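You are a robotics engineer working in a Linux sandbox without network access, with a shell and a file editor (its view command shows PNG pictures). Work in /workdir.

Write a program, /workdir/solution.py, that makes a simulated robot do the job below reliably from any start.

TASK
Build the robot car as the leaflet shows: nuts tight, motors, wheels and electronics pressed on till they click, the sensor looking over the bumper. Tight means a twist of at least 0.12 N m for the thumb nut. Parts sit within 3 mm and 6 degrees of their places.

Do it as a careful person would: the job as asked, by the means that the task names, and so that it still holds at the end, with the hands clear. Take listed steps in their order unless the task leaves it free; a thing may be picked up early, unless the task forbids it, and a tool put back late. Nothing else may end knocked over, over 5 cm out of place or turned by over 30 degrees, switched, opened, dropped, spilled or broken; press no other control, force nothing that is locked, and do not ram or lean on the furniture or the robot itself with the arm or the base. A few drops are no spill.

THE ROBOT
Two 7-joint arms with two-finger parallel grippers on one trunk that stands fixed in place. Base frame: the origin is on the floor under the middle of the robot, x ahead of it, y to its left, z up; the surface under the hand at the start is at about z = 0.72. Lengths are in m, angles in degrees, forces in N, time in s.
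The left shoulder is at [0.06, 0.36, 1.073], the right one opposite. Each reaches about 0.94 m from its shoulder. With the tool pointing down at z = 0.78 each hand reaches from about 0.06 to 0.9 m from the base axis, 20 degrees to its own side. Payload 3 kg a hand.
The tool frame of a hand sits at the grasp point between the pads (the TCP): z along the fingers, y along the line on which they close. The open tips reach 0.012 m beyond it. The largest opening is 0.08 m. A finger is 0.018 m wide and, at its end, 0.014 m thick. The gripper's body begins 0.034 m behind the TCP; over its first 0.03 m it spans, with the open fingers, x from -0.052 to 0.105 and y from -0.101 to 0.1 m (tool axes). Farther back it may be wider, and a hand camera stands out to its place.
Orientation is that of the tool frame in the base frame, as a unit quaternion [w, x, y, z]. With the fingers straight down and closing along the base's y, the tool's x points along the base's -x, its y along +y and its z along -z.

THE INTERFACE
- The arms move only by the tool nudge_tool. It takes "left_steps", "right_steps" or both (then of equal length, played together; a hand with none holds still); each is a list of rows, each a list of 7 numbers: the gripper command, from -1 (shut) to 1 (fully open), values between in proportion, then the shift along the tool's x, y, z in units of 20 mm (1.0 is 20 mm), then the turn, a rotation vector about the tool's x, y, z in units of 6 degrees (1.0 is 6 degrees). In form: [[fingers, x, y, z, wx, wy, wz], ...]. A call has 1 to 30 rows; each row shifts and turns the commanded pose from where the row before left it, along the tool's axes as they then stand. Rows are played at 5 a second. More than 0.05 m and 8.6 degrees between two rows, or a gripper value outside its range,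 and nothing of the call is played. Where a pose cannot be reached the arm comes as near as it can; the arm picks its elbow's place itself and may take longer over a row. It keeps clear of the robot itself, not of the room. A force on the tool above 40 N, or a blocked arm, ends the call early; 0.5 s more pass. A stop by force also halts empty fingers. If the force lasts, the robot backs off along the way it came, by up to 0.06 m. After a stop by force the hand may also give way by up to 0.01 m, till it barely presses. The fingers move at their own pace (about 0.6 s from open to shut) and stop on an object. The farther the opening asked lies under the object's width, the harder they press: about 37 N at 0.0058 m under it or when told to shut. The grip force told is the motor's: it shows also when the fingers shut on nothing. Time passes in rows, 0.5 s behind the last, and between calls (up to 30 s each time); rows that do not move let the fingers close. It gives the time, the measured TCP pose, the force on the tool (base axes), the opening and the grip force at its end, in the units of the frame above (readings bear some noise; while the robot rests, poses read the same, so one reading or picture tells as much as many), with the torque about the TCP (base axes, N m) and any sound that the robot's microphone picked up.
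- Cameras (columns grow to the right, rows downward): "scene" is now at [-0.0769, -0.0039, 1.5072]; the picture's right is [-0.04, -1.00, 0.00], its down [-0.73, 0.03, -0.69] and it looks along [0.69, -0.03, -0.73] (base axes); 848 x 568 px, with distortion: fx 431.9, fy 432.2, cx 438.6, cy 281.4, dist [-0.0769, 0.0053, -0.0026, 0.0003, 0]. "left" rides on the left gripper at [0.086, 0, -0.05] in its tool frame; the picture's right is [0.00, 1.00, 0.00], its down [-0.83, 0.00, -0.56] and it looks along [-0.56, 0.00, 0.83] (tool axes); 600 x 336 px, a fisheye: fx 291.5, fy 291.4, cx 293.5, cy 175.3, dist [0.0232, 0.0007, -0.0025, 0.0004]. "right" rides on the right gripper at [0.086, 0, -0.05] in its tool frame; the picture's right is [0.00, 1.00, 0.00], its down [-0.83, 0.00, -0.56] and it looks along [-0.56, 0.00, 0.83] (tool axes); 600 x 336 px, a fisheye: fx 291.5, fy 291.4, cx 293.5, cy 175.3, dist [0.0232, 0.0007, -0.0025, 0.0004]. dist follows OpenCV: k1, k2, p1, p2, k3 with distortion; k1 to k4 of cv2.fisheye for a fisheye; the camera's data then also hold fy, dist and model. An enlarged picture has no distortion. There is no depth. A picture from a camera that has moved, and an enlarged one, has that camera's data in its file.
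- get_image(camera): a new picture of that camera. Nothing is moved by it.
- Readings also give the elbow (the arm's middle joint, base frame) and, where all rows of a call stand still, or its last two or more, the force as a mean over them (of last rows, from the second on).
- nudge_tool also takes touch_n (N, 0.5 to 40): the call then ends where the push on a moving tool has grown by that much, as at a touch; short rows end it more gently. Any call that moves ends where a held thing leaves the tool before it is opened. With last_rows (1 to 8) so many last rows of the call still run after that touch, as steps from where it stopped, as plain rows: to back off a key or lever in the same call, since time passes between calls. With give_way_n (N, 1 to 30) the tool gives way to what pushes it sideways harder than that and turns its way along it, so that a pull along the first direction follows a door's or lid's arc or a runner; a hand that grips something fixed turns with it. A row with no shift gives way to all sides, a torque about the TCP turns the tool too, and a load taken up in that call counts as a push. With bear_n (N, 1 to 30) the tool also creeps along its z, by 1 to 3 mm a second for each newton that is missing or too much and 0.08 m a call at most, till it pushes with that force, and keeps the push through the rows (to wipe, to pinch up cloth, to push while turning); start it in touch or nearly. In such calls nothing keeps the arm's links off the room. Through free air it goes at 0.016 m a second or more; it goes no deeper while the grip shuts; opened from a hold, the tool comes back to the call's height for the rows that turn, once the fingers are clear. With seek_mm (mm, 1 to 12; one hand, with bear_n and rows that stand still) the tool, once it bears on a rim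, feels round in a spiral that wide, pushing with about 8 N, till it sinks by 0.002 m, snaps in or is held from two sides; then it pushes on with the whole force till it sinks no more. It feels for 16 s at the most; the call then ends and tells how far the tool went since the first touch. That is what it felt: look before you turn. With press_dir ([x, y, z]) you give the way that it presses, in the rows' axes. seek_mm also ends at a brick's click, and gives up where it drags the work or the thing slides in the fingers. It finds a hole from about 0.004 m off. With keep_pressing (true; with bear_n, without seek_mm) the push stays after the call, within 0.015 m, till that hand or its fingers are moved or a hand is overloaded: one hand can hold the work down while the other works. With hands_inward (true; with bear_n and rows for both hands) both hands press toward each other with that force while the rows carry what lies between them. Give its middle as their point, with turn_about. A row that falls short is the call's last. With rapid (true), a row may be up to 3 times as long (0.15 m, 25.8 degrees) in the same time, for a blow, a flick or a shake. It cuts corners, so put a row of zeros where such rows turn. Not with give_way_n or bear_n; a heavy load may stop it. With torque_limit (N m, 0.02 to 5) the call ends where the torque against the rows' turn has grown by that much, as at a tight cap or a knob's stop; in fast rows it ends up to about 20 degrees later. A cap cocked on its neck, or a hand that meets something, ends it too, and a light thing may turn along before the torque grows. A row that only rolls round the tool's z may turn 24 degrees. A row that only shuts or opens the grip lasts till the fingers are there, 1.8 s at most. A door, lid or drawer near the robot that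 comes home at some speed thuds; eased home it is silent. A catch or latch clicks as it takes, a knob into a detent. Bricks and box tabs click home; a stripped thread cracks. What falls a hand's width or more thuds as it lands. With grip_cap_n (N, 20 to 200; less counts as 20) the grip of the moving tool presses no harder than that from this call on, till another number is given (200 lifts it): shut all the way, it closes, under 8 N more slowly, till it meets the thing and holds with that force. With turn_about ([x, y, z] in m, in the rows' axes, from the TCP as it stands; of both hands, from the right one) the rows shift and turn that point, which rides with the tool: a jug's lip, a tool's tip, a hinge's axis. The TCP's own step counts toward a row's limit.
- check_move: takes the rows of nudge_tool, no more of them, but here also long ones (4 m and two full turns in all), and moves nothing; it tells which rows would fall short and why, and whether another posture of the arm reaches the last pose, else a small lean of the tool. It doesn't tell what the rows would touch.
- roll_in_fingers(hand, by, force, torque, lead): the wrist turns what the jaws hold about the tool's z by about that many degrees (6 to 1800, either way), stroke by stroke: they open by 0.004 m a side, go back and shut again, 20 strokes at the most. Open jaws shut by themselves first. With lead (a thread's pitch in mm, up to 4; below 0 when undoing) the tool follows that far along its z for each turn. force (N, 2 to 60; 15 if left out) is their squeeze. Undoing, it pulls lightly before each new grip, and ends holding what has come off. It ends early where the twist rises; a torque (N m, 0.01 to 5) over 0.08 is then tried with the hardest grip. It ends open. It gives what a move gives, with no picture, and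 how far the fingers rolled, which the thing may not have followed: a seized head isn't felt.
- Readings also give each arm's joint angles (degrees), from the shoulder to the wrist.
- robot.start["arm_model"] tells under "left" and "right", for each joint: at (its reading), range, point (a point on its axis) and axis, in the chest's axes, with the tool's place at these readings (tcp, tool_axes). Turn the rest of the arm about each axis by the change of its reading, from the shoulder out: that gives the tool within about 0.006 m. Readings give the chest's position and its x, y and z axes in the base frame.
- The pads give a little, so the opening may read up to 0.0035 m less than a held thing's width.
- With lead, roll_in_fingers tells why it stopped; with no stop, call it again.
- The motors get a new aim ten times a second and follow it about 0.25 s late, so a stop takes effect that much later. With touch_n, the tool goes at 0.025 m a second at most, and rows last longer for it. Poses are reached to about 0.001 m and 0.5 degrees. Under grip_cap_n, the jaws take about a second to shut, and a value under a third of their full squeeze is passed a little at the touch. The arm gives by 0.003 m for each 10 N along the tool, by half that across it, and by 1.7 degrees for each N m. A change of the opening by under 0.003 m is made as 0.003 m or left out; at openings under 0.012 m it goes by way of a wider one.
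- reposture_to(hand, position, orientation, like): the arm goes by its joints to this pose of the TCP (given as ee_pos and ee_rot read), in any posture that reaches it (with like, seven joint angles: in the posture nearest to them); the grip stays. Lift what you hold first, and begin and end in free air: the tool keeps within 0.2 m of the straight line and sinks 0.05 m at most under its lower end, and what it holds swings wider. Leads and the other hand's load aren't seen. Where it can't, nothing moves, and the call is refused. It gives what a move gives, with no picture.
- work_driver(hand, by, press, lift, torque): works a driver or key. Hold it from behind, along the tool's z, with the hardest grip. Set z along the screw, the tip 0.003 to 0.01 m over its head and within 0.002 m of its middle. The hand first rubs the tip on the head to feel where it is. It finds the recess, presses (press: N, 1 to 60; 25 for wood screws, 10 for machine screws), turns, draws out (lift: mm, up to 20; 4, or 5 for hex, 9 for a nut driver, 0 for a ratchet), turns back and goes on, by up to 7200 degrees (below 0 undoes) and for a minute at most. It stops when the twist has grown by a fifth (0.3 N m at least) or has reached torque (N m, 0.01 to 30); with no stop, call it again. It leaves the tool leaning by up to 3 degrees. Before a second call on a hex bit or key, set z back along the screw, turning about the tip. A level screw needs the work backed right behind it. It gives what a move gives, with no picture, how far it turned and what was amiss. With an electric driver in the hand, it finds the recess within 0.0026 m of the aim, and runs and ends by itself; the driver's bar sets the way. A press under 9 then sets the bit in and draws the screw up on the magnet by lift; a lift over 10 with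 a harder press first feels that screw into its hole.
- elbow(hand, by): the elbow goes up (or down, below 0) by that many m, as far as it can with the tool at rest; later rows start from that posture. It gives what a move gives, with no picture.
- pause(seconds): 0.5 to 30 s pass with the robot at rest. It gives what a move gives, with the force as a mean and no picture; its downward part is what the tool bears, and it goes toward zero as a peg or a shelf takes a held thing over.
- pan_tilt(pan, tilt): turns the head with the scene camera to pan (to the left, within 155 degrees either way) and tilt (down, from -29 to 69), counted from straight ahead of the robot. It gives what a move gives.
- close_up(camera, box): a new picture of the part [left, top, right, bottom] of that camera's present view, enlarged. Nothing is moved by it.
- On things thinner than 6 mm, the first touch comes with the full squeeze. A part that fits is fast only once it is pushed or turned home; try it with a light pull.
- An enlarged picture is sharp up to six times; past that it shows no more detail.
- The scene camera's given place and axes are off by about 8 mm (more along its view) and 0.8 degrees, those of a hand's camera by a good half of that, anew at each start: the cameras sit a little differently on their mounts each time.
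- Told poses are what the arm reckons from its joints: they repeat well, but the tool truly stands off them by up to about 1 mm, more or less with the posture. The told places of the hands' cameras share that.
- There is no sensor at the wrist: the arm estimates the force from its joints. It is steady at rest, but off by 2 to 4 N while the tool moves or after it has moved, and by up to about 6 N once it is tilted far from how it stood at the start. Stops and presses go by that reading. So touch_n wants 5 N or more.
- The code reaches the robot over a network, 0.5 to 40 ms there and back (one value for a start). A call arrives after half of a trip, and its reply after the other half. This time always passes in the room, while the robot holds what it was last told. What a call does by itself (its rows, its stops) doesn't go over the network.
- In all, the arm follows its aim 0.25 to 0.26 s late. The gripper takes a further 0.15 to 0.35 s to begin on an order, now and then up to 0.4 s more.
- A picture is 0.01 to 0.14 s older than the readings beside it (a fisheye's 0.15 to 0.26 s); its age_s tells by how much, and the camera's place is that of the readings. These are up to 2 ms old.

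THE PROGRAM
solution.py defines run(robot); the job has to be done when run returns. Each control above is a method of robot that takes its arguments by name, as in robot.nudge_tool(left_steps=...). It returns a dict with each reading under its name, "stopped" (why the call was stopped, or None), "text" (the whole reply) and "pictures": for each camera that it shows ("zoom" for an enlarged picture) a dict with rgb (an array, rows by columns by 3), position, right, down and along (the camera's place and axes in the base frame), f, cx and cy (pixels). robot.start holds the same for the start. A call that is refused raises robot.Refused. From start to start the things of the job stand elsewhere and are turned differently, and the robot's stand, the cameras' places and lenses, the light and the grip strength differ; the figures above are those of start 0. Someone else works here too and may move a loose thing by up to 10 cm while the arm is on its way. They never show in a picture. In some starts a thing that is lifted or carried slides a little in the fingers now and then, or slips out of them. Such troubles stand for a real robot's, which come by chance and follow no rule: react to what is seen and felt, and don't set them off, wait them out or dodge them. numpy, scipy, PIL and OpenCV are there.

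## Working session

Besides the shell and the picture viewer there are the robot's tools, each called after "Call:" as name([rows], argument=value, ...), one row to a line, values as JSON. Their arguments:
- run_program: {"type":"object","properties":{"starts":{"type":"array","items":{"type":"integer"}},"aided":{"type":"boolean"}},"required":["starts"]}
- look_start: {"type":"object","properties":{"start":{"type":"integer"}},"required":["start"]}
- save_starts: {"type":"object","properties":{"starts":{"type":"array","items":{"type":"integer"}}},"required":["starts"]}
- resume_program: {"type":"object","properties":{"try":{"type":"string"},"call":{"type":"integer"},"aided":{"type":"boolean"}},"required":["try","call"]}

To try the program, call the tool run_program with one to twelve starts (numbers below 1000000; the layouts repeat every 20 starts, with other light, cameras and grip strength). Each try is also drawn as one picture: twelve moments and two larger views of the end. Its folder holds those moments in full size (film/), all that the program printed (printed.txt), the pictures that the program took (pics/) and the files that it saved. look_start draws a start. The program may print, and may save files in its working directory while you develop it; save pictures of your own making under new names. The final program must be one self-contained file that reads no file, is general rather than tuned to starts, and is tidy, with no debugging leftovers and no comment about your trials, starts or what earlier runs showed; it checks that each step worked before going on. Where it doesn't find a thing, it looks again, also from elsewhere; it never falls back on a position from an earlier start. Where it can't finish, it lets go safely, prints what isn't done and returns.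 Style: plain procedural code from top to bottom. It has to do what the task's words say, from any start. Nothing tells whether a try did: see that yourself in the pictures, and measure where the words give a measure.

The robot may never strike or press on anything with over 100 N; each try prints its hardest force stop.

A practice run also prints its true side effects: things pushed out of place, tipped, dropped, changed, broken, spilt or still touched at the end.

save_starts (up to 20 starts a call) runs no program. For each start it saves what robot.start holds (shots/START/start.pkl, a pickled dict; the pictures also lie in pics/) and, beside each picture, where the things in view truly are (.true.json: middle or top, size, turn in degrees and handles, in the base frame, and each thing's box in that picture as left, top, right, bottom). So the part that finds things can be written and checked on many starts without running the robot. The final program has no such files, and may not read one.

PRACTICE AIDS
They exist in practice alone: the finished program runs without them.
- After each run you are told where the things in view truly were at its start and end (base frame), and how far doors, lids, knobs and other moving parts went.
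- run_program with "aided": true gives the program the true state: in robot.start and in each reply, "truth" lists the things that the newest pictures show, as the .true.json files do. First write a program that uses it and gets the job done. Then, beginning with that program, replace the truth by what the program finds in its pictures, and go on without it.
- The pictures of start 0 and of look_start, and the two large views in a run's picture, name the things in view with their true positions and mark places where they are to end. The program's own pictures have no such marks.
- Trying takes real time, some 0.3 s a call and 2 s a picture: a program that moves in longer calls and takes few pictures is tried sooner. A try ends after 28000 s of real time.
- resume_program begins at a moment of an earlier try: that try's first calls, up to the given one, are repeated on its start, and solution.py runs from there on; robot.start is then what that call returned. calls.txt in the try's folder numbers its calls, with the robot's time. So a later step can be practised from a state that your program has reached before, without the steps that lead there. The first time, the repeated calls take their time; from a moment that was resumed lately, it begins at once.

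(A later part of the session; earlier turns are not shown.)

```bash
cd /workdir; cat src/d_find.py src/e_plan.py
```

```text
# ---------------------------------------------------------------- finding the car and the parts

# Ranges of hue, saturation and value once the picture is balanced so that the mat has MAT_COLOUR.
MAT_COLOUR = np.array([85, 125, 170], np.float32)
COLOURS = {
    "orange": ((4, 28), (0.6, 1), (110, 999)), "yellow": ((52, 105), (0.22, 1), (80, 999)),
    "brass": ((33, 52), (0.5, 1), (80, 215)), "black": ((0, 360), (0, 1), (0, 84)),
    "blue": ((212, 238), (0.62, 1), (50, 999)), "white": ((0, 360), (0, 0.25), (110, 999)),
    "green": ((125, 185), (0.22, 1), (20, 130)), "purple": ((250, 325), (0.15, 1), (15, 110)),
    "red": ((0, 12), (0.55, 1), (100, 999)), "mat": ((195, 222), (0.3, 0.62), (60, 999)),
    "plate": ((6, 28), (0.4, 1), (60, 999)), "wood": ((28, 50), (0.2, 0.5), (90, 999)),
}


def colour_mask(view, colour):
    if "hsv" not in view:
        balanced = cv2.GaussianBlur(view["rgb"].astype(np.float32), (0, 0), 1) * MAT_COLOUR / mat_colour(view)
        view["hsv"] = cv2.cvtColor(balanced, cv2.COLOR_RGB2HSV)
    return cv2.inRange(view["hsv"], *np.array(COLOURS[colour], float).T.copy()) > 0


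def mat_colour(view):
    rgb = view["rgb"].astype(np.float32)
    bluish = (rgb[..., 2] > 1.2 * rgb[..., 0] + 5) & (rgb[..., 1] > 60)
    return np.median(rgb[bluish], axis=0) if bluish.mean() > 0.01 else MAT_COLOUR


def silhouette(view, shape, pose):
    mask = np.zeros(view["image"].shape[:2], np.uint8)
    pixels = project(view, apply(pose, np.vstack(shape["corners"]))).round().astype(np.int32)
    for piece in np.split(pixels, np.cumsum([len(corners) for corners in shape["corners"][:-1]], dtype=int)):
        cv2.fillConvexPoly(mask, cv2.convexHull(piece), 1)
    return mask > 0


def colour_spots(mask, size, count):
    """The pixels round which the mask is densest for a thing of that radius in pixels, best first."""
    scale = min(1.0, 5 / size)
    small = cv2.resize(mask.astype(np.float32), None, fx=scale, fy=scale, interpolation=cv2.INTER_AREA)
    dense = cv2.GaussianBlur(small, (0, 0), 0.45 * size * scale) - cv2.GaussianBlur(small, (0, 0), 1.1 * size * scale)
    rows, columns = np.nonzero((dense > 0.015) & (dense == cv2.dilate(dense, np.ones((5, 5)))))
    order = np.argsort(-dense[rows, columns])[:count]
    return (np.c_[columns, rows][order] + 0.5) / scale - 0.5


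def headings(kind):
    """Turns about the upright, close enough together for the search."""
    return [about("z", angle) for angle in np.arange(0, PARTS[kind]["period"], 6)]


def sight_chassis(view, guess, reach):
    """The chassis near the guess in a picture whose camera may be well off its told place, as (agreement, pose)."""
    shape, spread = SHAPES["chassis"], (20, 20, 20, 1, 1, 3)
    for depth, turns in ((6, (-3, 0, 3)), (2, (0,))):
        flat = levelled(guess, guess[2, 3])
        guesses = [stepped(flat, (0, 0, k * depth, 0, 0, turn)) for k in range(-4, 5) for turn in turns]
        guess = fit([view], shape, locate(view, shape, guesses, spread, reach, 3)[1], spread)
    return agreement(view, shape, guess), guess


def find_chassis():
    """The chassis as the head camera sees it; the head looks about if it has to."""
    pan, tilt = now["head"]
    for aside in (0, 35, -35):
        if aside:
            call("pan_tilt", pan=pan + aside, tilt=tilt)
        wide = now["wide"]["scene"] = call("get_image", camera="scene")["pictures"]["scene"]
        whole = view_of(wide, camera_pose(wide), np.eye(4))
        for spot in colour_spots(colour_mask(whole, "orange"), 30, 3):
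            middle = frame(ray_point(whole, spot, now["car"][2, 3]))
            view = snap("scene", apply(middle, box(-110, 110, -110, 110, 0, 1)), 25)
            rough = search(view, SHAPES["chassis"], [middle @ turn for turn in headings("chassis")], 50)[0]
            match, pose = max((sight_chassis(view, rough @ about("z", end), 35) for end in (0, 180)), key=lambda f: f[0])
            if match > 0.4:
                return view, pose
    raise Trouble("the chassis was not found")


def calibrate_hand(hand):
    """Looks at the chassis from several sides to learn how the camera sits. Returns the chassis' pose."""
    shape, side, car, sightings = SHAPES["chassis"], SIDE[hand], now["car"], []
    ahead = placed(np.eye(4), car[:3, 3])
    for x, y, z, yaw in ((-70, 20, 170, 0), (-70, 120, 150, 0), (20, 70, 150, -80), (-10, 40, 160, -140),
                         (-70, -30, 160, 40), (-70, -90, 150, 0), (-120, 10, 115, 0)):
        travel(hand, within_reach(hand, ahead @ frame((x, y * side, z), (0, 0, yaw * side)) @ DOWN))
        view = look(hand, apply(car, shape["points"]), margin=15 if sightings else 45)
        match, seen = sight_chassis(view, car, 30 if sightings else 50)
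        if match > 0.4:
            car = car if sightings else levelled(seen, seen[2, 3])
            sightings.append((view, seen))
    if len(sightings) < 5:
        raise Trouble(f"the {hand} camera did not see the chassis well enough")
    car, now["mount"][hand] = fit_mount(sightings, car, (20, 20, 20, 0.1, 0.1, 5), (8, 8, 8, 0.6, 0.6, 0.6))
    rise = feel_plate(hand, car) - car[2, 3]
    now["mount"][hand] = inv(now["lens"][hand]) @ frame((0, 0, -rise)) @ now["lens"][hand] @ now["mount"][hand]
    return lifted(car, rise)


def feel_plate(hand, car):
    """The height of the chassis' plate by a light touch. Upright views leave it open how high the camera sits."""
    over = placed(DOWN, apply(car, (8, 0, 12)))
    now["opening"][hand] = 20
    travel(hand, lifted(over, 25))
    if not move(hand, lifted(over, -25), pace=2, touch_n=6)["stopped"]:
        raise Trouble(f"the {hand} hand did not feel the chassis")
    press(hand, -UP, 4)
    height = now["tool"][hand][2, 3] - 12
    withdraw(hand)
    return height


def calibrate():
    """Brings the three cameras and both arms to agree on where the chassis is."""
    for hand in HANDS:
        park(hand)
    view, seen = find_chassis()
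    now["car"] = seen
    cars = {}
    for hand in HANDS:
        cars[hand] = now["car"] = calibrate_hand(hand)
    mean = stepped(cars["left"], step_between(cars["left"], cars["right"]) / 2)
    now["car"] = levelled(mean, mean[2, 3])
    now["mount"]["scene"] = fit_mount([(view, seen)], now["car"], [0.01] * 6, (10, 10, 20, 1, 1, 1))[1]
    now["things"].append(dict(kind="chassis", pose=now["car"], on=None, fast=True))


def mat_height():
    return now["car"][2, 3] - PLATE_OVER_MAT


def floor_at(point):
    """The height of the mat, or of the table beside it."""
    x, y, _ = apply(inv(now["car"]), point)
    return mat_height() - MAT_OVER_TABLE * (not (MAT[0] < x < MAT[1] and MAT[2] < y < MAT[3]))


def overview():
    """Two pictures of the mat's halves from the head."""
    for hand in HANDS:
        park(hand)
    return [snap("scene", apply(now["car"], box(-230, 130, -30 * side, 350 * side, -30, 20)), 0) for side in (1, -1)]


def faced(kind, pose):
    """Of the poses in which the part looks the same, the one that is turned most like the car. A wheel stands with
    its hub toward the car."""
    period = PARTS[kind]["period"]
    local = inv(now["car"]) @ pose
    heading = turn_of(local)[2] + 180 * (kind == "wheel" and local[1, 3] < 0)
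    return pose @ about("z", -period * np.round(heading / period))


def find(views, kind, margin):
    """The best sighting of a part of that kind that is not a known thing and lies within margin of the mat, as
    (agreement, pose), or None."""
    shape, part, found = SHAPES[kind], PARTS[kind], []
    height = part["stands"] + shape["middle"][2]
    for view in views:
        free = np.zeros(view["rgb"].shape[:2], np.uint8)
        region = level(outline(MAT[0] - margin, MAT[1] + 10, MAT[2] - margin, MAT[3] + margin), height - PLATE_OVER_MAT)
        cv2.fillConvexPoly(free, project(view, apply(now["car"], region)).astype(np.int32), 1)
        view["blockers"] = [(SHAPES[thing["kind"]], pose_of(thing), 0.4) for thing in now["things"]]
        for other, pose, _ in view["blockers"]:
            free[silhouette(view, other, pose)] = 0
        mask = colour_mask(view, part["colour"]) & (cv2.erode(free, np.ones((5, 5))) > 0)
        for spot in colour_spots(mask, shape["radius"] / pixel_size(view, SHAPES["chassis"], now["car"]), 6):
            floor = floor_at(ray_point(view, spot, mat_height() + height))
            middle = ray_point(view, spot, floor + height)
            guesses = [frame(middle) @ turn @ frame(-shape["middle"]) for turn in headings(kind)]
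            match, pose = locate(view, shape, guesses, (5, 5, 0.3, 0.1, 0.1, 4), 5 + shape["radius"] / 3, 4)
            inside = silhouette(view, shape, pose)
            share = mask[inside].sum() / max(inside.sum(), 1)
            banded = "band" not in part or colour_mask(view, part["band"])[inside].sum() > 0.05 * inside.sum()
            if match > 0.25 and share > part["share"] and banded:
                found.append((match, faced(kind, pose)))
    return max(found, key=lambda f: f[0], default=None)


def find_parts():
    """Finds anew, from the head, all parts that are not on the car."""
    views = overview()
    now["things"] = [thing for thing in now["things"] if thing.get("fast")]
    for margin in (10, 120):
        for kind in list(PARTS)[1:]:
            while sum(thing["kind"] == kind for thing in now["things"]) < COUNT.get(kind, 1):
                found = find(views, kind, margin)
                if found is None:
                    break
                now["things"].append(dict(kind=kind, pose=found[1], on=None))
    if not now["holders"]:
        now["holders"] = [(SHAPES[PARTS[thing["kind"]]["holder"]], thing["pose"]) for thing in now["things"]
                          if "holder" in PARTS[thing["kind"]]]


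def look_round(point, reach):
    """Pictures from three sides of all within reach of the point."""
    hand = min(HANDS, key=lambda hand: stretch(hand, placed(DOWN, point)))
    spot = placed(DOWN, np.r_[point[:2], max(point[2] + 90 + reach / 2, now["car"][2, 3] + CLEARANCE)])
    off, heading = twist(hand, spot)
    views = []
    for turn in (-100, 0, 100):
        travel(hand, within_reach(hand, placed(about("z", heading - off + turn), spot[:3, 3]) @ DOWN @ frame((10, 0, 0))))
        views.append(look(hand, point + rod(0, 0, [(-15, reach), (15, reach)]), margin=0))
    return views


def all_turns(kind):
    """Orientations about 15 degrees apart that cover all ways in which the part can lie."""
    k = np.arange(180) + 0.5
    leans = [about("z", 137.508 * i) @ about("y", np.degrees(np.arccos(1 - i / 90))) for i in k]
    if kind == "wheel":
        return [lean @ about("x", 90) for lean in leans]
    return [lean @ about("z", spin) for lean in leans for spin in range(0, PARTS[kind]["period"], 15)]


def likeness(view, kind, point):
    """The view as a coarse map of how likely each pixel shows that part, from -1 to 1."""
    colour = PARTS[kind]["colour"]
    likely = np.where(colour_mask(view, colour), 1, 0.4)
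    for thing in now["things"][1:]:
        alike = PARTS[thing["kind"]]["colour"] == colour
        likely[silhouette(view, SHAPES[thing["kind"]], pose_of(thing)) & (alike | (likely < 1))] = -0.3
    for backdrop in ("mat", "plate", "wood"):
        likely[colour_mask(view, backdrop)] = -1
    scale = 20 * pixel_size(view, SHAPES[kind], frame(point)) / SHAPES[kind]["radius"]
    image = cv2.resize(likely.astype(np.float32), None, fx=scale, fy=scale, interpolation=cv2.INTER_AREA)
    return dict(view, image=image, f=view["f"] * scale, centre=(view["centre"] + 0.5) * scale - 0.5)


def likely_places(maps, shape, point, reach, count):
    """The places round the point where all maps show a blob of the shape's size."""
    span = np.arange(-reach, reach + 1, 3)
    grid = np.array(list(itertools.product(span, span, range(-15, 120, 3)))) + np.r_[point[:2], mat_height()]
    score = 0
    for view in maps:
        dense = cv2.GaussianBlur(np.pad(np.maximum(view["image"], 0), 1), (0, 0), 8, borderType=cv2.BORDER_CONSTANT)
        column, row = np.clip(project(view, grid) + 1.5, 0, np.array(dense.shape[::-1]) - 1).astype(int).T
        score = score + np.sqrt(dense[row, column])
    for _ in range(count):
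        yield grid[score.argmax()]
        score[norm(grid - grid[score.argmax()], axis=1) < shape["radius"]] = 0


def match_silhouettes(maps, shape, turns, middle):
    """Each of those orientations at the place near the middle where it covers the likeliest pixels, best first."""
    shifts = np.array(list(itertools.product(range(-10, 11), repeat=3))) * shape["radius"] / 16
    windows = []
    for view in maps:
        centre = project(view, middle)
        patch = cv2.warpAffine(view["image"], np.c_[np.eye(2), 45 - centre], (91, 91))
        template = dict(view, image=np.zeros((51, 51)), centre=view["centre"] + 25 - centre)
        column, row = np.clip(project(view, middle + shifts) - centre + 20.5, 0, 40).astype(int).T
        windows.append((patch, template, row * 41 + column))
    found = []
    for turn in turns:
        pose = frame(middle) @ turn @ frame(-shape["middle"])
        score = sum(cv2.matchTemplate(patch, silhouette(template, shape, pose).astype(np.float32), cv2.TM_CCORR).take(at)
                    for patch, template, at in windows)
        found.append((score.max(), frame(shifts[score.argmax()]) @ pose))
    return [pose for _, pose in sorted(found, key=lambda f: -f[0])]


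def find_lying(views, kind, point, reach):
    """The pose of a part near the point, however it lies, or None."""
    shape, found = SHAPES[kind], [(0, 0, None, 0)]
    maps = [likeness(view, kind, point) for view in views]
    for middle in likely_places(maps, shape, point, reach, 3):
        for pose in match_silhouettes(maps, shape, all_turns(kind), middle)[:30]:
            for distance in (shape["radius"] / 7, 1.5):
                pose = fit(views, shape, pose, (20,) * 6, distance)
            matches = np.concatenate([edge_matches(view, shape, pose) for view in views])
            likely = np.concatenate([view["image"][silhouette(view, shape, pose)] for view in maps])
            found.append(((matches - 0.25).sum(), matches.mean(), pose, likely.mean()))
        if max(found, key=lambda f: f[0])[1] > 0.55:
            break
    return max(found, key=lambda f: f[0])


# ---------------------------------------------------------------- choosing a grip

def gap(shape, pose, other, where):
    """Roughly how far apart two shapes are, up to 8 mm; below 0 where they overlap."""
    least = 8.0
    if norm(apply(pose, shape["middle"]) - apply(where, other["middle"])) < shape["radius"] + other["radius"] + least:
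        for first, second, relative in ((shape, other, inv(where) @ pose), (other, shape, inv(pose) @ where)):
            points = apply(relative, first["points"])
            for planes, corners in zip(second["solids"], second["corners"]):
                near = points[((points > corners.min(0) - least) & (points < corners.max(0) + least)).all(1)]
                least = (near @ planes[:, :3].T + planes[:, 3]).max(1).min(initial=least)
    return least


def obstacles(thing):
    """All but that thing, as (shape, pose)."""
    return [(SHAPES[other["kind"]], pose_of(other)) for other in now["things"] if other is not thing] + now["holders"]


def room(tool, width, thing):
    """The least gap between the hand and the mat, the leaflet behind it and all but that thing."""
    gaps = []
    for shape, pose in hand_shapes(tool, width):
        x, _, z = apply(inv(now["car"]) @ pose, shape["points"]).T
        over_table = z + PLATE_OVER_MAT + MAT_OVER_TABLE
        gaps += [z.min() + PLATE_OVER_MAT, (LEAFLET_FOOT + 0.42 * over_table - x).min()]
        gaps += [gap(shape, pose, *other) for other in obstacles(thing)]
    return min(gaps)


def grip_pose(grip, tilt):
    """The tool's pose in the part's axes. It leans about the line on which the fingers close."""
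    x, tip, facing, _ = grip
    height = tip + 12 * np.cos(np.radians(tilt)) + 8.75 * abs(np.sin(np.radians(tilt)))
    return frame((x, 0, height), UP * facing) @ DOWN @ about("y", tilt)


def strain(hand, tool, swing=0):
    """How awkward that pose is for the arm, if the tool also has to roll so far either way."""
    if not all(reachable(hand, tool @ about("z", angle)) for angle in {-swing, 0, swing}):
        return np.inf
    across_body = (now["shoulder"][hand][1] - tool[1, 3]) * SIDE[hand]
    return 0.25 * max(stretch(hand, tool) - 660, 0) + 0.03 * abs(twist(hand, tool)[0]) + 0.01 * across_body


def plan(thing, start, goal, screwing=False, lean=30):
    """The hand, its grip in the part's axes, the width there and the goal (turned at will for a round part) that are
    easiest to reach and leave room for the fingers at both ends; None if there are none."""
    part, options, rooms = PARTS[thing["kind"]], [], {}
    for hand, tilt in itertools.product(HANDS, (0,) if screwing else range(-lean, lean + 1, 5)):
        poses = {grip: grip_pose(grip, tilt) for grip in part["grips"]}
        taking = {grip: strain(hand, start @ pose) for grip, pose in poses.items()}
        putting = {grip: strain(hand, goal @ pose, SWING * screwing) for grip, pose in poses.items()
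                   if not (screwing and grip[2] % 180)}
        options += [(taking[here] + putting[there] + abs(tilt) + abs(here[0]) + 3 * here[1], hand, tilt, here, there)
                    for here in taking for there in putting if here == there or part["period"] == 1]
    for _, hand, tilt, here, there in sorted(option for option in options if option[0] < np.inf):
        for key, where, spare in (((0, here, tilt), start, 10), ((1, there, tilt), goal, 5)):
            if key not in rooms:
                rooms[key] = room(where @ grip_pose(*key[1:]), here[3] + spare, thing)
        if min(rooms[0, here, tilt], rooms[1, there, tilt]) > 0.8:
            return hand, grip_pose(here, tilt), here[3], goal @ about("z", there[2] - here[2])
    return None


def free_spots(thing):
    """Upright poses for the part on the mat, well clear of all else, the nearest first."""
    shape, here = SHAPES[thing["kind"]], pose_of(thing)
    height = -PLATE_OVER_MAT - shape["points"][:, 2].min()
    grid = itertools.product(np.arange(MAT[0] + 40, MAT[1] - 39, 25), np.arange(MAT[2] + 40, MAT[3] - 39, 25))
    for spot in sorted((now["car"] @ frame((x, y, height)) for x, y in grid), key=lambda s: norm((s - here)[:2, 3])):
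        x, y, _ = apply(inv(now["car"]) @ spot, shape["points"]).T
        on_mat = MAT[0] < x.min() and x.max() < MAT[1] and MAT[2] < y.min() and y.max() < MAT[3]
        if on_mat and all(gap(shape, lifted(spot, up), *other) > 7 for other in obstacles(thing) for up in (0, 20)):
            yield faced(thing["kind"], spot)


# ---------------------------------------------------------------- choosing a way

def cells(points):
    """The rows and columns of those points in a map of 3 mm cells round the chassis."""
    return np.clip((points[..., :2] - now["car"][:2, 3]) / 3 + 160.5, 0, 319).astype(np.int32)


def skyline(thing):
    """A map of how far all but that thing stands over the mat, with 12 mm to spare all round."""
    heights = np.zeros((320, 320), np.float32)
    for shape, pose in obstacles(thing):
        for corners in shape["corners"]:
            points = apply(pose, corners)
            patch = cv2.fillConvexPoly(np.zeros_like(heights), cv2.convexHull(cells(points)[:, ::-1].copy()), 1)
            heights = np.maximum(heights, patch * np.float32(points[:, 2].max() - mat_height()))
    return cv2.dilate(heights, cv2.getStructuringElement(cv2.MORPH_ELLIPSE, (9, 9)))


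def carry_path(hand, thing, goal):
    """Poses that bring a held part to the tool's pose 'goal'. They keep it low and over as few things as they can, so
    that a slip does little harm."""
    heights, start = skyline(thing), now["tool"][hand]
    part = apply(thing["pose"], SHAPES[thing["kind"]]["points"])
    body = np.vstack([part] + [apply(pose, shape["points"]) for shape, pose in hand_shapes(np.eye(4), thing["width"])])
    rim = apply(placed(goal, 0), part[::len(part) // 40 + 1])

    def cost(via):
        legs = [np.linspace(end, via, int(norm(via - end) / 5) + 1) for end in (start[:3, 3], goal[:3, 3])]
        under = heights[tuple(cells(np.vstack(legs)[:, None] + rim).T)].max(0)
        return (1 + 4 * (under > 0) + under / 20).sum()

    grid = apply(now["car"], level(list(itertools.product(range(MAT[0], MAT[1], 15), range(MAT[2], MAT[3], 15))), 0))
    via = next(via for via in (placed(goal, point) for point in sorted([goal[:3, 3], *grid], key=cost))
               if reachable(hand, via) or via[0, 3] == goal[0, 3])
    poses = [start] + line(hand, start, via, 12) + line(hand, via, goal, 12)
    needed = [pose[2, 3] + mat_height() + max(OVER_LOOSE_PARTS - apply(pose, part)[:, 2].min(),
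                                              (heights[tuple(cells(apply(pose, body)).T)] + 8 - apply(pose, body)[:, 2]).max())
              for pose in poses]
    needed = np.maximum.accumulate(np.maximum(needed, start[2, 3]))
    return [placed(pose, np.r_[pose[:2, 3], z]) for pose, z in zip(poses, np.r_[needed[1:], needed[-1]])] + [goal]
```

```bash
cd /workdir; cat src/f_handle.py src/g_run.py; cat dev/z_dev.py dev/mk.sh dev/l.sh dev/x_drop.py
```

```text
# ---------------------------------------------------------------- measuring with a hand's camera

def measure(hand, thing, grip, within=200):
    """Looks at the thing from two places over the tool's pose 'grip' (in the thing's axes) and gives its pose. Only
    what lies within that distance of the tool is pictured."""
    shape, pose = SHAPES[thing["kind"]], pose_of(thing)
    spread = (5, 5, 1.5, 0.3, 0.3, 0.01 if PARTS[thing["kind"]]["period"] == 1 else 4)
    focus = shape["points"][norm(shape["points"][:, :2] - grip[:2, 3], axis=1) < within]
    places = [pose @ grip @ frame((x, y, -100)) for x, y in ((-45, 0), (0, 60), (0, -60), (0, 0))]
    places = [lifted(place, max(now["car"][2, 3] + CLEARANCE - place[2, 3], 0)) for place in places]
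    travel(hand, next((place for place in places if reachable(hand, place)), lifted(pose @ grip, 100)))
    first = look(hand, apply(pose, focus), [thing], 15)
    starts = search(first, shape, [stepped(pose, (0, 0, 0, 0, 0, a)) for a in (-4, 0, 4)], 12, 2) + [pose]
    match, seen = best_fit([first], shape, pose, spread, starts)
    if match < 0.25:
        raise Trouble(f"the {thing['kind']} is not where it was")
    cross(hand, lifted(seen @ grip, 42))
    second = look(hand, apply(seen, focus), [thing])
    match, seen = best_fit([first, second], shape, pose, spread, search(second, shape, [seen], 5) + [seen, pose])
    if match < 0.3:
        raise Trouble(f"the {thing['kind']} is not where it was")
    return seen


def measure_held(hand, thing):
    """Corrects where the thing sits in the fingers."""
    shape, pose = SHAPES[thing["kind"]], pose_of(thing)
    view = look(hand, apply(pose, shape["points"]), [thing])
    view["eye"] = inv(now["tool"][hand]) @ view["eye"]
    view["blockers"] = [(*finger, 0.8) for finger in fingers(np.eye(4), now["width"][hand])]
    held = fit([view], shape, thing["pose"], (0.5, 0.5, 0.3, 0.5, 1, 0.5), 1.5)
    guesses = [stepped(thing["pose"], (0, 0, z, 0, lean, 0)) for z in range(-3, 10, 2) for lean in range(-12, 13, 3)]
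    match, slid = locate(view, shape, guesses, (2, 0.5, 2, 0.5, 3, 0.5), 6, 4)
    doubt = 0.04 + 0.01 * norm(step_between(held, slid)[:3])
    thing["pose"] = slid if match > agreement(view, shape, held) + doubt else held
    DEV['slid'] = step_between(held, slid), match, agreement(view, shape, held)


# ---------------------------------------------------------------- taking a part and putting it on

def take(hand, thing, grip, width):
    now["opening"][hand] = min(width + 10, 80)
    thing["pose"] = measure(hand, thing, grip)
    goal = thing["pose"] @ grip
    if move(hand, goal, pace=10, touch_n=9)["stopped"] or not settle(hand, goal):
        raise Trouble(f"the fingers met something beside the {thing['kind']}")
    set_opening(hand, 0)
    if abs(now["width"][hand] - width + 1) > 3:
        set_opening(hand, width + 10)
        raise Trouble(f"the fingers did not close on the {thing['kind']}")
    off = step_between(inv(grip), inv(now["tool"][hand]) @ thing["pose"])
    thing.update(on=hand, pose=stepped(inv(grip), off * (1, 0, 1, 0, 1, 0)), width=now["width"][hand])
    move(hand, lifted(now["tool"][hand], 25), pace=10, rest=0)
    move(hand, lifted(now["tool"][hand], 50))
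    measure_held(hand, thing)


def let_go(hand, thing, host=None):
    """Opens the fingers; from then on the thing counts from the host."""
    pose = pose_of(thing) if host is None else inv(pose_of(host)) @ pose_of(thing)
    thing.update(on=host, pose=pose, fast=host is not None)
    set_opening(hand, thing["width"] + 6)


def put_down(hand, thing, spot):
    cross(hand, lifted(spot, 25) @ inv(thing["pose"]))
    measure_held(hand, thing)
    move(hand, lifted(spot, 8) @ inv(thing["pose"]), pace=10)
    move(hand, lifted(spot, -6) @ inv(thing["pose"]), pace=2, touch_n=6)
    press(hand, -UP, 3)
    let_go(hand, thing)
    withdraw(hand)


def enter(hand, thing, seat, way):
    """Leads the part into its place with a light push. True if it went in, and did not stop on the rim."""
    part = PARTS[thing["kind"]]
    move(hand, frame(way * (part["lead"] + 5)) @ now["tool"][hand], pace=2, touch_n=8)
    for options in ({}, dict(seek_mm=4)):
        press(hand, way, 8 if options else 5, **options)
        short = (seat - pose_of(thing))[:3, 3] @ way
        if short < part["rests"] + min((part["lead"] - part["rests"]) / 2, 2.5):
            return True
    return False


def click_home(hand, way):
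    """Presses harder and harder till the click is heard, then eases off."""
    for force in (16, 20, 23, 26, 30, 30):
        if "snap" not in now["heard"]:
            press(hand, way, force)
    press(hand, way, 5)
    return "snap" in now["heard"]


def insert(hand, thing, seat):
    part = PARTS[thing["kind"]]
    way = -seat[:3, 1 if thing["kind"] == "wheel" else 2]
    ready = frame(-way * (part["lead"] + 3)) @ seat
    cross(hand, lifted(ready, 12) @ inv(thing["pose"]))
    for _ in range(3):
        measure_held(hand, thing)
        move(hand, ready @ inv(thing["pose"]), pace=6)
        settle(hand, ready @ inv(thing["pose"]))
        now["heard"] = ""
        if enter(hand, thing, seat, way) and (not part.get("clicks") or click_home(hand, way)):
            return
        move(hand, ready @ inv(thing["pose"]), lifted(ready, 12) @ inv(thing["pose"]), pace=3)
    raise Trouble(f"the {thing['kind']} did not go home")


def holds_twist(hand, start, loose):
    """Turns the nut slowly with the hardest grip. True if that ends at the twist that counts as tight."""
    settle(hand, start)
    play(hand, [roll(loose, 5)] * 2 + [row(0)])
    stopped = play(hand, [roll(0, 4)] * 10, torque_limit=TIGHT)["stopped"]
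    set_opening(hand, loose)
    return "torque" in str(stopped)


def screw_down(hand, nut, host, seat, grip):
    """Starts the nut that the hand holds on its stud, runs it down stroke by stroke and tightens it."""
    light, loose, height = nut["width"] - 3, nut["width"] + 6, PARTS["nut"]["rests"]
    stroke = [row(light)] + [roll(light, SWING / 1.5)] * 3 + [row(loose)] + [roll(loose, -SWING / 1.5)] * 3
    for _ in range(3):
        play(hand, [roll(0, SWING / 3)] * 3, bear_n=5)
        let_go(hand, nut, host)
        while height > -1.5:
            start = lifted(seat, max(height, 0) + 0.5) @ about("z", SWING) @ grip
            if height < 0 and holds_twist(hand, start, loose) and holds_twist(hand, start, loose):
                return
            settle(hand, start)
            play(hand, stroke * 3)
            height -= 3 * 2 * SWING / 360 * PITCH
        withdraw(hand)
        nut["pose"] = inv(pose_of(host)) @ lifted(seat, 3)
        height = max(measure(hand, nut, grip)[2, 3] - seat[2, 3], 0)
        move(hand, lifted(seat, height) @ grip, pace=10, touch_n=9)
        set_opening(hand, 0)
    set_opening(hand, loose)
    raise Trouble("a nut does not get tight")


def relay(thing, goal, screwing):
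    """Moves the part to a place on the mat from which a hand can bring it to its goal."""
    for spot in free_spots(thing):
        route = plan(thing, spot, goal, screwing) and plan(thing, pose_of(thing), spot, lean=55)
        if route:
            hand, grip, width, spot = route
            take(hand, thing, grip, width)
            put_down(hand, thing, spot)
            return plan(thing, pose_of(thing), goal, screwing)
    return None


def mount(kind, host_kind, seat):
    host = next(thing for thing in now["things"] if thing["kind"] == host_kind)
    loose = [thing for thing in now["things"] if thing["kind"] == kind and not thing.get("fast")]
    if not loose:
        raise Trouble(f"no {kind} was found")
    goal, screwing = pose_of(host) @ seat, kind == "nut"
    thing = min(loose, key=lambda thing: norm((pose_of(thing) - goal)[:3, 3]))
    route = plan(thing, pose_of(thing), goal, screwing) or relay(thing, goal, screwing)
    if not route:
        raise Trouble(f"no hand can bring the {kind} to its place")
    hand, grip, width, goal = route
    seat = inv(pose_of(host)) @ goal
    seen = measure(hand, host, seat @ grip, 70)
    if host["on"] is None:
        host["pose"] = levelled(seen, host["pose"][2, 3])
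    take(hand, thing, grip, width)
    insert(hand, thing, seen @ seat)
    if screwing:
        screw_down(hand, thing, host, seen @ seat, grip)
    else:
        let_go(hand, thing, host)
    thing["pose"] = seat
    withdraw(hand)
    miss = np.abs(step_between(seen @ seat, measure(hand, thing, grip)))
    if norm(miss[:3]) > 2.8 or miss[3:].max() > 5:
        print(f"the {kind} looks {miss} off")


# ---------------------------------------------------------------- the job

def begin(robot):
    start, cameras = robot.start, HANDS + ("scene",)
    now.update(robot=robot, tool={}, width={}, force={}, opening={hand: 80.0 for hand in HANDS}, things=[], holders=[],
               mount={camera: np.eye(4) for camera in cameras}, wide=dict(start["pictures"]), heard="",
               head=start["head pan, tilt"],
               car=frame((600, 0, 720 + MAT_OVER_TABLE + PLATE_OVER_MAT)))
    remember(start)
    now["lens"] = {hand: inv(now["tool"][hand]) @ camera_pose(now["wide"][hand]) for hand in HANDS}
    now["shoulder"] = {hand: 1000 * np.add(start["chest position"], start["arm_model"][hand]["point"][0])
                       for hand in HANDS}


def clear_hands():
    """Puts down what the hands still hold and takes them away."""
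    for hand in HANDS:
        thing = held_by(hand)
        if thing is not None:
            withdraw(hand)
            grip = inv(thing["pose"])
            spot = next((spot for spot in free_spots(thing) if reachable(hand, spot @ grip)
                         and room(spot @ grip, thing["width"] + 8, thing) > 0.8), None)
            if spot is not None:
                put_down(hand, thing, spot)
        if now["tool"][hand][2, 3] < now["car"][2, 3] + CLEARANCE - 42:
            withdraw(hand)
    for hand in HANDS:
        park(hand)


def do_step(kind, host_kind, seat):
    for _ in range(4):
        try:
            return mount(kind, host_kind, seat)
        except Trouble as trouble:
            print(f"{trouble}; looking again")
            clear_hands()
            find_parts()
    raise Trouble(f"the {kind} is not on the car")


def run(robot):
    begin(robot)
    calibrate()
    find_parts()
    for step in STEPS:
        do_step(*step)
    clear_hands()


# ======================================================== development hooks (not in the final program)
import os, pickle, time, traceback
np.set_printoptions(precision=2, suppress=True, linewidth=220)
DEV = dict(t=0, calls=0, views=[], step='cal', n=0)
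def v6(M): return np.r_[M[:3, 3], turn_of(M)]
def name_of(shape): return next((k for k, s in SHAPES.items() if s is shape), 'pads')
def short(t):
    for a, b in (("the force on the tool changed by as much as was asked; the commanded pose now lies on the row's line, as far along as the tool got", 'touch'), (' (right hand)', ''), (' (left hand)', '')): t = t.replace(a, b)
    return t
import builtins
_log = open('log.txt', 'w') if os.path.basename(os.getcwd()) != 'workdir' else None
def print(*a, **k):
    k.pop('file', None); k.pop('flush', None); builtins.print(*a, file=_log, flush=True, **k)
def call(control, **a):
    r = remember(getattr(now['robot'], control)(**a)); DEV['calls'] += 1; DEV['t'] = r.get('t', DEV.get('t'))
    opts = {k: v for k, v in a.items() if not k.endswith('_steps') and k not in ('press_dir', 'camera', 'box', 'hand')}
    extra = [l for l in r['text'].split('\n') if not l.startswith(('t:', 'left_', 'right_', 'chest', 'head pan', 'left joints', 'right joints')) and l.strip()] if control not in ('close_up', 'get_image') else []
    h = a.get('hand') or next((k[:-6] for k in a if k.endswith('_steps')), None)
    if h and (extra or r['stopped'] or (opts and VERBOSE) or VERBOSE > 1):
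        held = next((t for t in now['things'] if t['on'] == h), None) if 'things' in now else None
        rel = step_between(DEV['goal'], pose_of(held)) if held is not None and 'goal' in DEV else v6(inv(now['car']) @ now['tool'][h])[:3]
        print(f"   #{DEV['calls']} {control[:5]} {opts} {rel} F{now['force'][h].round(1)} M{r[h + '_moment']} w{now['width'][h]:.1f} g{r[h + '_grasp_force']}", short(' | '.join(extra))[:CUT], flush=True)
    return r
_snap = snap
def snap(camera, points, margin=8):
    v = _snap(camera, points, margin); v['tag'] = f"{DEV['calls']:04d}_{camera[0]}"; v['camera'] = camera; v['fits'] = {}
    if camera in HANDS: v['tool'] = now['tool'][camera].copy(); v['width'] = now['width'][camera]
    DEV['views'].append(v); return v
_fit = fit
def fit(views, shape, *a, **k):
    p = _fit(views, shape, *a, **k)
    for v in views: v.get('fits', {})[name_of(shape)] = (shape, p, v['eye'].copy())
    return p
def flush():
    os.makedirs('ov', exist_ok=True); keep = []
    for v in DEV['views']:
        im = (255 * (v['rgb'] / 255.) ** (1 / 1.2)).astype(np.uint8)
        items = [(s, p) for s, p, e in v['fits'].values()]
        if v['camera'] == 'scene' and len(items) > 1: items = [(SHAPES[t['kind']], pose_of(t)) for t in now['things']]; v['blockers'] = []
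        for s, p in items:
            for x, y in visible_edges(v, s, p, 5)[1]: cv2.circle(im, (int(x * 8), int(y * 8)), 6, (0, 255, 0), -1, cv2.LINE_AA, 3)
        cv2.imwrite(f"ov/{v['tag']}_{DEV['step']}.jpg", im[..., ::-1], [1, 92])
        keep.append({**{k: v.get(k) for k in ('tag', 'camera', 'told', 'eye', 'f', 'centre', 'rgb', 'tool', 'width')}, 'fits': {k: f[1] for k, f in v['fits'].items()}, 'blockers': [(name_of(s), p, g) for s, p, g in v['blockers']]})
    if KEEP and keep: pickle.dump(keep, open(f"ov/views_{DEV['step']}_{keep[0]['tag'][:4]}.pkl", 'wb'))
    DEV['views'] = []
def checkpoint(tag):
    flush(); pickle.dump(dict(now={k: v for k, v in now.items() if k != 'robot'}, calls=DEV['calls']), open(f'state_{tag}.pkl', 'wb'))
    print(f"== state {tag} at call {DEV['calls']} t={DEV.get('t')}", flush=True)
def traced(name, after):
    f = globals()[name]
    def g(*a, **k):
        r = f(*a, **k); after(r, *a, **k); return r
    globals()[name] = g
def agr(n): return [round(float(agreement(v, *list(v['fits'].values())[-1][:2])), 2) for v in DEV['views'][-n:] if v['fits']]
traced('take', lambda r, h, t, g, w: print('  took', t['kind'], h, 'grip', v6(g @ DOWN)[[0, 2, 3, 4, 5]].round(), 'stretch %.0f' % stretch(h, now['tool'][h])))
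_measure = measure
def measure(hand, thing, *a, **k):
    before = pose_of(thing)
    try: r = _measure(hand, thing, *a, **k)
    except Trouble: print('  measure FAILED', thing['kind'], agr(2)); raise
    print('  measure', thing['kind'], step_between(before, r), agr(2)); return r
_measure_held = measure_held
def measure_held(hand, thing, *a, **k):
    before = thing['pose']; r = _measure_held(hand, thing, *a, **k)
    DEV['views'][-1]['fits'][thing['kind']] = (SHAPES[thing['kind']], thing['pose'], None); print('  held', thing['kind'], step_between(before, thing['pose']), agr(1), 'w%.1f' % now['width'][hand], 'loose', DEV['slid'][0][[0, 2, 4]], '%.2f vs %.2f' % DEV['slid'][1:]); return r
_insert = insert
def insert(hand, thing, seat, *a, **k):
    DEV['goal'] = seat
    try: return _insert(hand, thing, seat, *a, **k)
    finally: DEV.pop('goal')
traced('calibrate', lambda r: print('  car', v6(now['car']), *[f"\n  {c} mount {v6(now['mount'][c])}" for c in now['mount']]))
traced('find_parts', lambda r: print('  parts', '; '.join(f"{t['kind']} {v6(inv(now['car']) @ pose_of(t))[[0, 1, 5]].round().astype(int)}" for t in now['things'] if not t.get('fast'))))
def restore(robot, path):
    S = pickle.load(open(path, 'rb')); now.update(S['now'], robot=robot); DEV['calls'] = S['calls']; remember(robot.start)
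def run(robot):
    try:
        if RESUME: restore(robot, RESUME)
        else:
            begin(robot); calibrate(); find_parts()
        for k in range(FIRST, LAST):
            checkpoint(k); DEV['step'] = k; do_step(*STEPS[k])
            if SKIPNUT and k == 10: break
        checkpoint(LAST)
        if LAST == 19: clear_hands()
        if EXTRA: EXTRA()
    except Exception as e: print(traceback.format_exc()[-900:]); builtins.print('EXCEPTION at step', DEV['step'], e)
    flush()
SKIPNUT = False
RESUME, FIRST, LAST, VERBOSE, KEEP, EXTRA, CUT = None, 0, 19, 1, True, None, 400
#!/bin/bash
# usage: mk.sh 'python statements appended'
cd /workdir; cat src/[a-y]_*.py dev/z_dev.py > solution.py; echo "$1" >> solution.py; python -c "exec(open('solution.py').read())"
#!/bin/bash
cd /workdir; grep -v "'touch_n': 9.*g0" ${2:-$(ls -d runs/* | tail -1)}/log.txt | sed 's/ M\[[^]]*\]//; s/  */ /g; s/\[ /[/g; s/ \]/]/g; s/nudge //' | cut -c1-${1:-150}
def drops():
    cases = []
    def pick(kind, near):
        th = min([t for t in now['things'] if t['kind'] == kind and not t.get('fast') and not t.get('done')], key=lambda t: norm(apply(inv(now['car']), pose_of(t)[:3, 3])[:2] - near))
        return th
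    for kind, near, to, turn, h, moving in CASES:
        try:
            th = pick(kind, near); DEV['step'] = f'd{len(cases)}'
            sh = SHAPES[kind]
            goal = frame(turn=turn) @ placed(pose_of(th), 0); goal = placed(goal, apply(now['car'], (*to, 0)) - apply(goal, sh['middle']))
            goal = lifted(goal, mat_height() + h - apply(goal, sh['points'])[:, 2].min())
            opts = []
            for hand in HANDS:
                for g in PARTS[kind]['grips']:
                    for tilt in range(-30, 31, 10):
                        G = grip_pose(g, tilt); T = goal @ G
                        c = strain(hand, pose_of(th) @ G) + strain(hand, T) + 100 * (1 + T[2, 2]) + 0.2 * abs(tilt)
                        if c < np.inf: opts.append((c, hand, G, g[3]))
            hand, G, w = next(o[1:] for o in sorted(opts, key=lambda o: o[0]) if room(pose_of(th) @ o[2], o[3] + 10, th) > 0.8 and room(goal @ o[2], o[3] + 10, th) > 2)
            take(hand, th, G, w)
            T = goal @ inv(th['pose'])
            t0 = time.time(); path = carry_path(hand, th, frame((0, 40 * moving, 0)) @ T); print('  path', len(path), '%.2fs' % (time.time() - t0), [v6(inv(now['car']) @ p)[:3].round().astype(int).tolist() for p in path[::4]])
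            go(hand, *path, pace=15)
            last = pose_of(th)
            if moving:
                step = np.r_[T[:3, :3].T @ (0, -15, 0), 0, 0, 0]; th['on'] = None
                play(hand, [row(0, step)] + [row(w + 8, step)] * 4 + [row(w + 8)] * 3); now['opening'][hand] = w + 8
            else:
                th['on'] = None; set_opening(hand, w + 10)
            now['things'] = [t for t in now['things'] if t is not th]
            now['opening'][hand] = 80; withdraw(hand)
            point = apply(goal, sh['middle']); point[2] = mat_height() + 20
            views = look_round(point, 50 + sh['radius'] / 2)
            truth = now['robot'].get_image(camera=views[0]['camera']).get('truth')
            cases.append(dict(kind=kind, point=point, last=last, truth=truth, tags=[v['tag'] for v in views], things=[(t['kind'], pose_of(t)) for t in now['things']], holders=[(name_of(s), p) for s, p in now['holders']], car=now['car']))
            print('dropped', kind, point, [t for t in truth or [] if norm(np.array(t.get('middle', (0, 0, 0))) * 1000 - point) < 70])
            pickle.dump(cases, open('cases.pkl', 'wb')); flush()
        except Exception as e:
            print('case failed', kind, traceback.format_exc()[-400:]); cases.append(None); clear_hands()
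    overview()
CASES = [('red motor', (81, 185), (75, 175), (65, 0, 0), 40, 0), ('blue motor', (81, -185), (75, -160), (65, 0, 0), 40, 0),
 ('wheel', (80, 268), (70, 100), (0, 0, 0), 36, 1), ('wheel', (80, -268), (35, -235), (65, 0, 0), 30, 0),
 ('servo', (-81, 285), (-130, 280), (65, 0, 0), 40, 0), ('sensor', (-86, 231), (-80, 245), (50, 0, 0), 35, 0),
 ('spacer', (-99, 130), (-110, 110), (0, 60, 0), 35, 0), ('spacer', (-39, 130), (-53, 25), (0, 0, 0), 45, 1), ('spacer', (-9, 175), (-20, 95), (0, 0, 0), 36, 1),
 ('nut', (-145, 78), (-165, 80), (0, 70, 0), 35, 0), ('nut', (-145, 26), (15, -27), (0, 0, 0), 70, 0), ('nut', (-145, -26), (-160, -10), (0, 0, 0), 36, 1),
 ('bumper', (-154, 225), (-78, -50), (0, 0, 20), 72, 0), ('battery', (-9, 255), (-55, 185), (0, 0, 0), 36, 0),
 ('board', (-29, -170), (-30, -105), (0, 0, 0), 36, 1), ('shield', (-128, -170), (70, 10), (0, 0, 0), 72, 0), ('deck', (-86, -268), (-100, -185), (0, 0, 0), 36, 1)]
```

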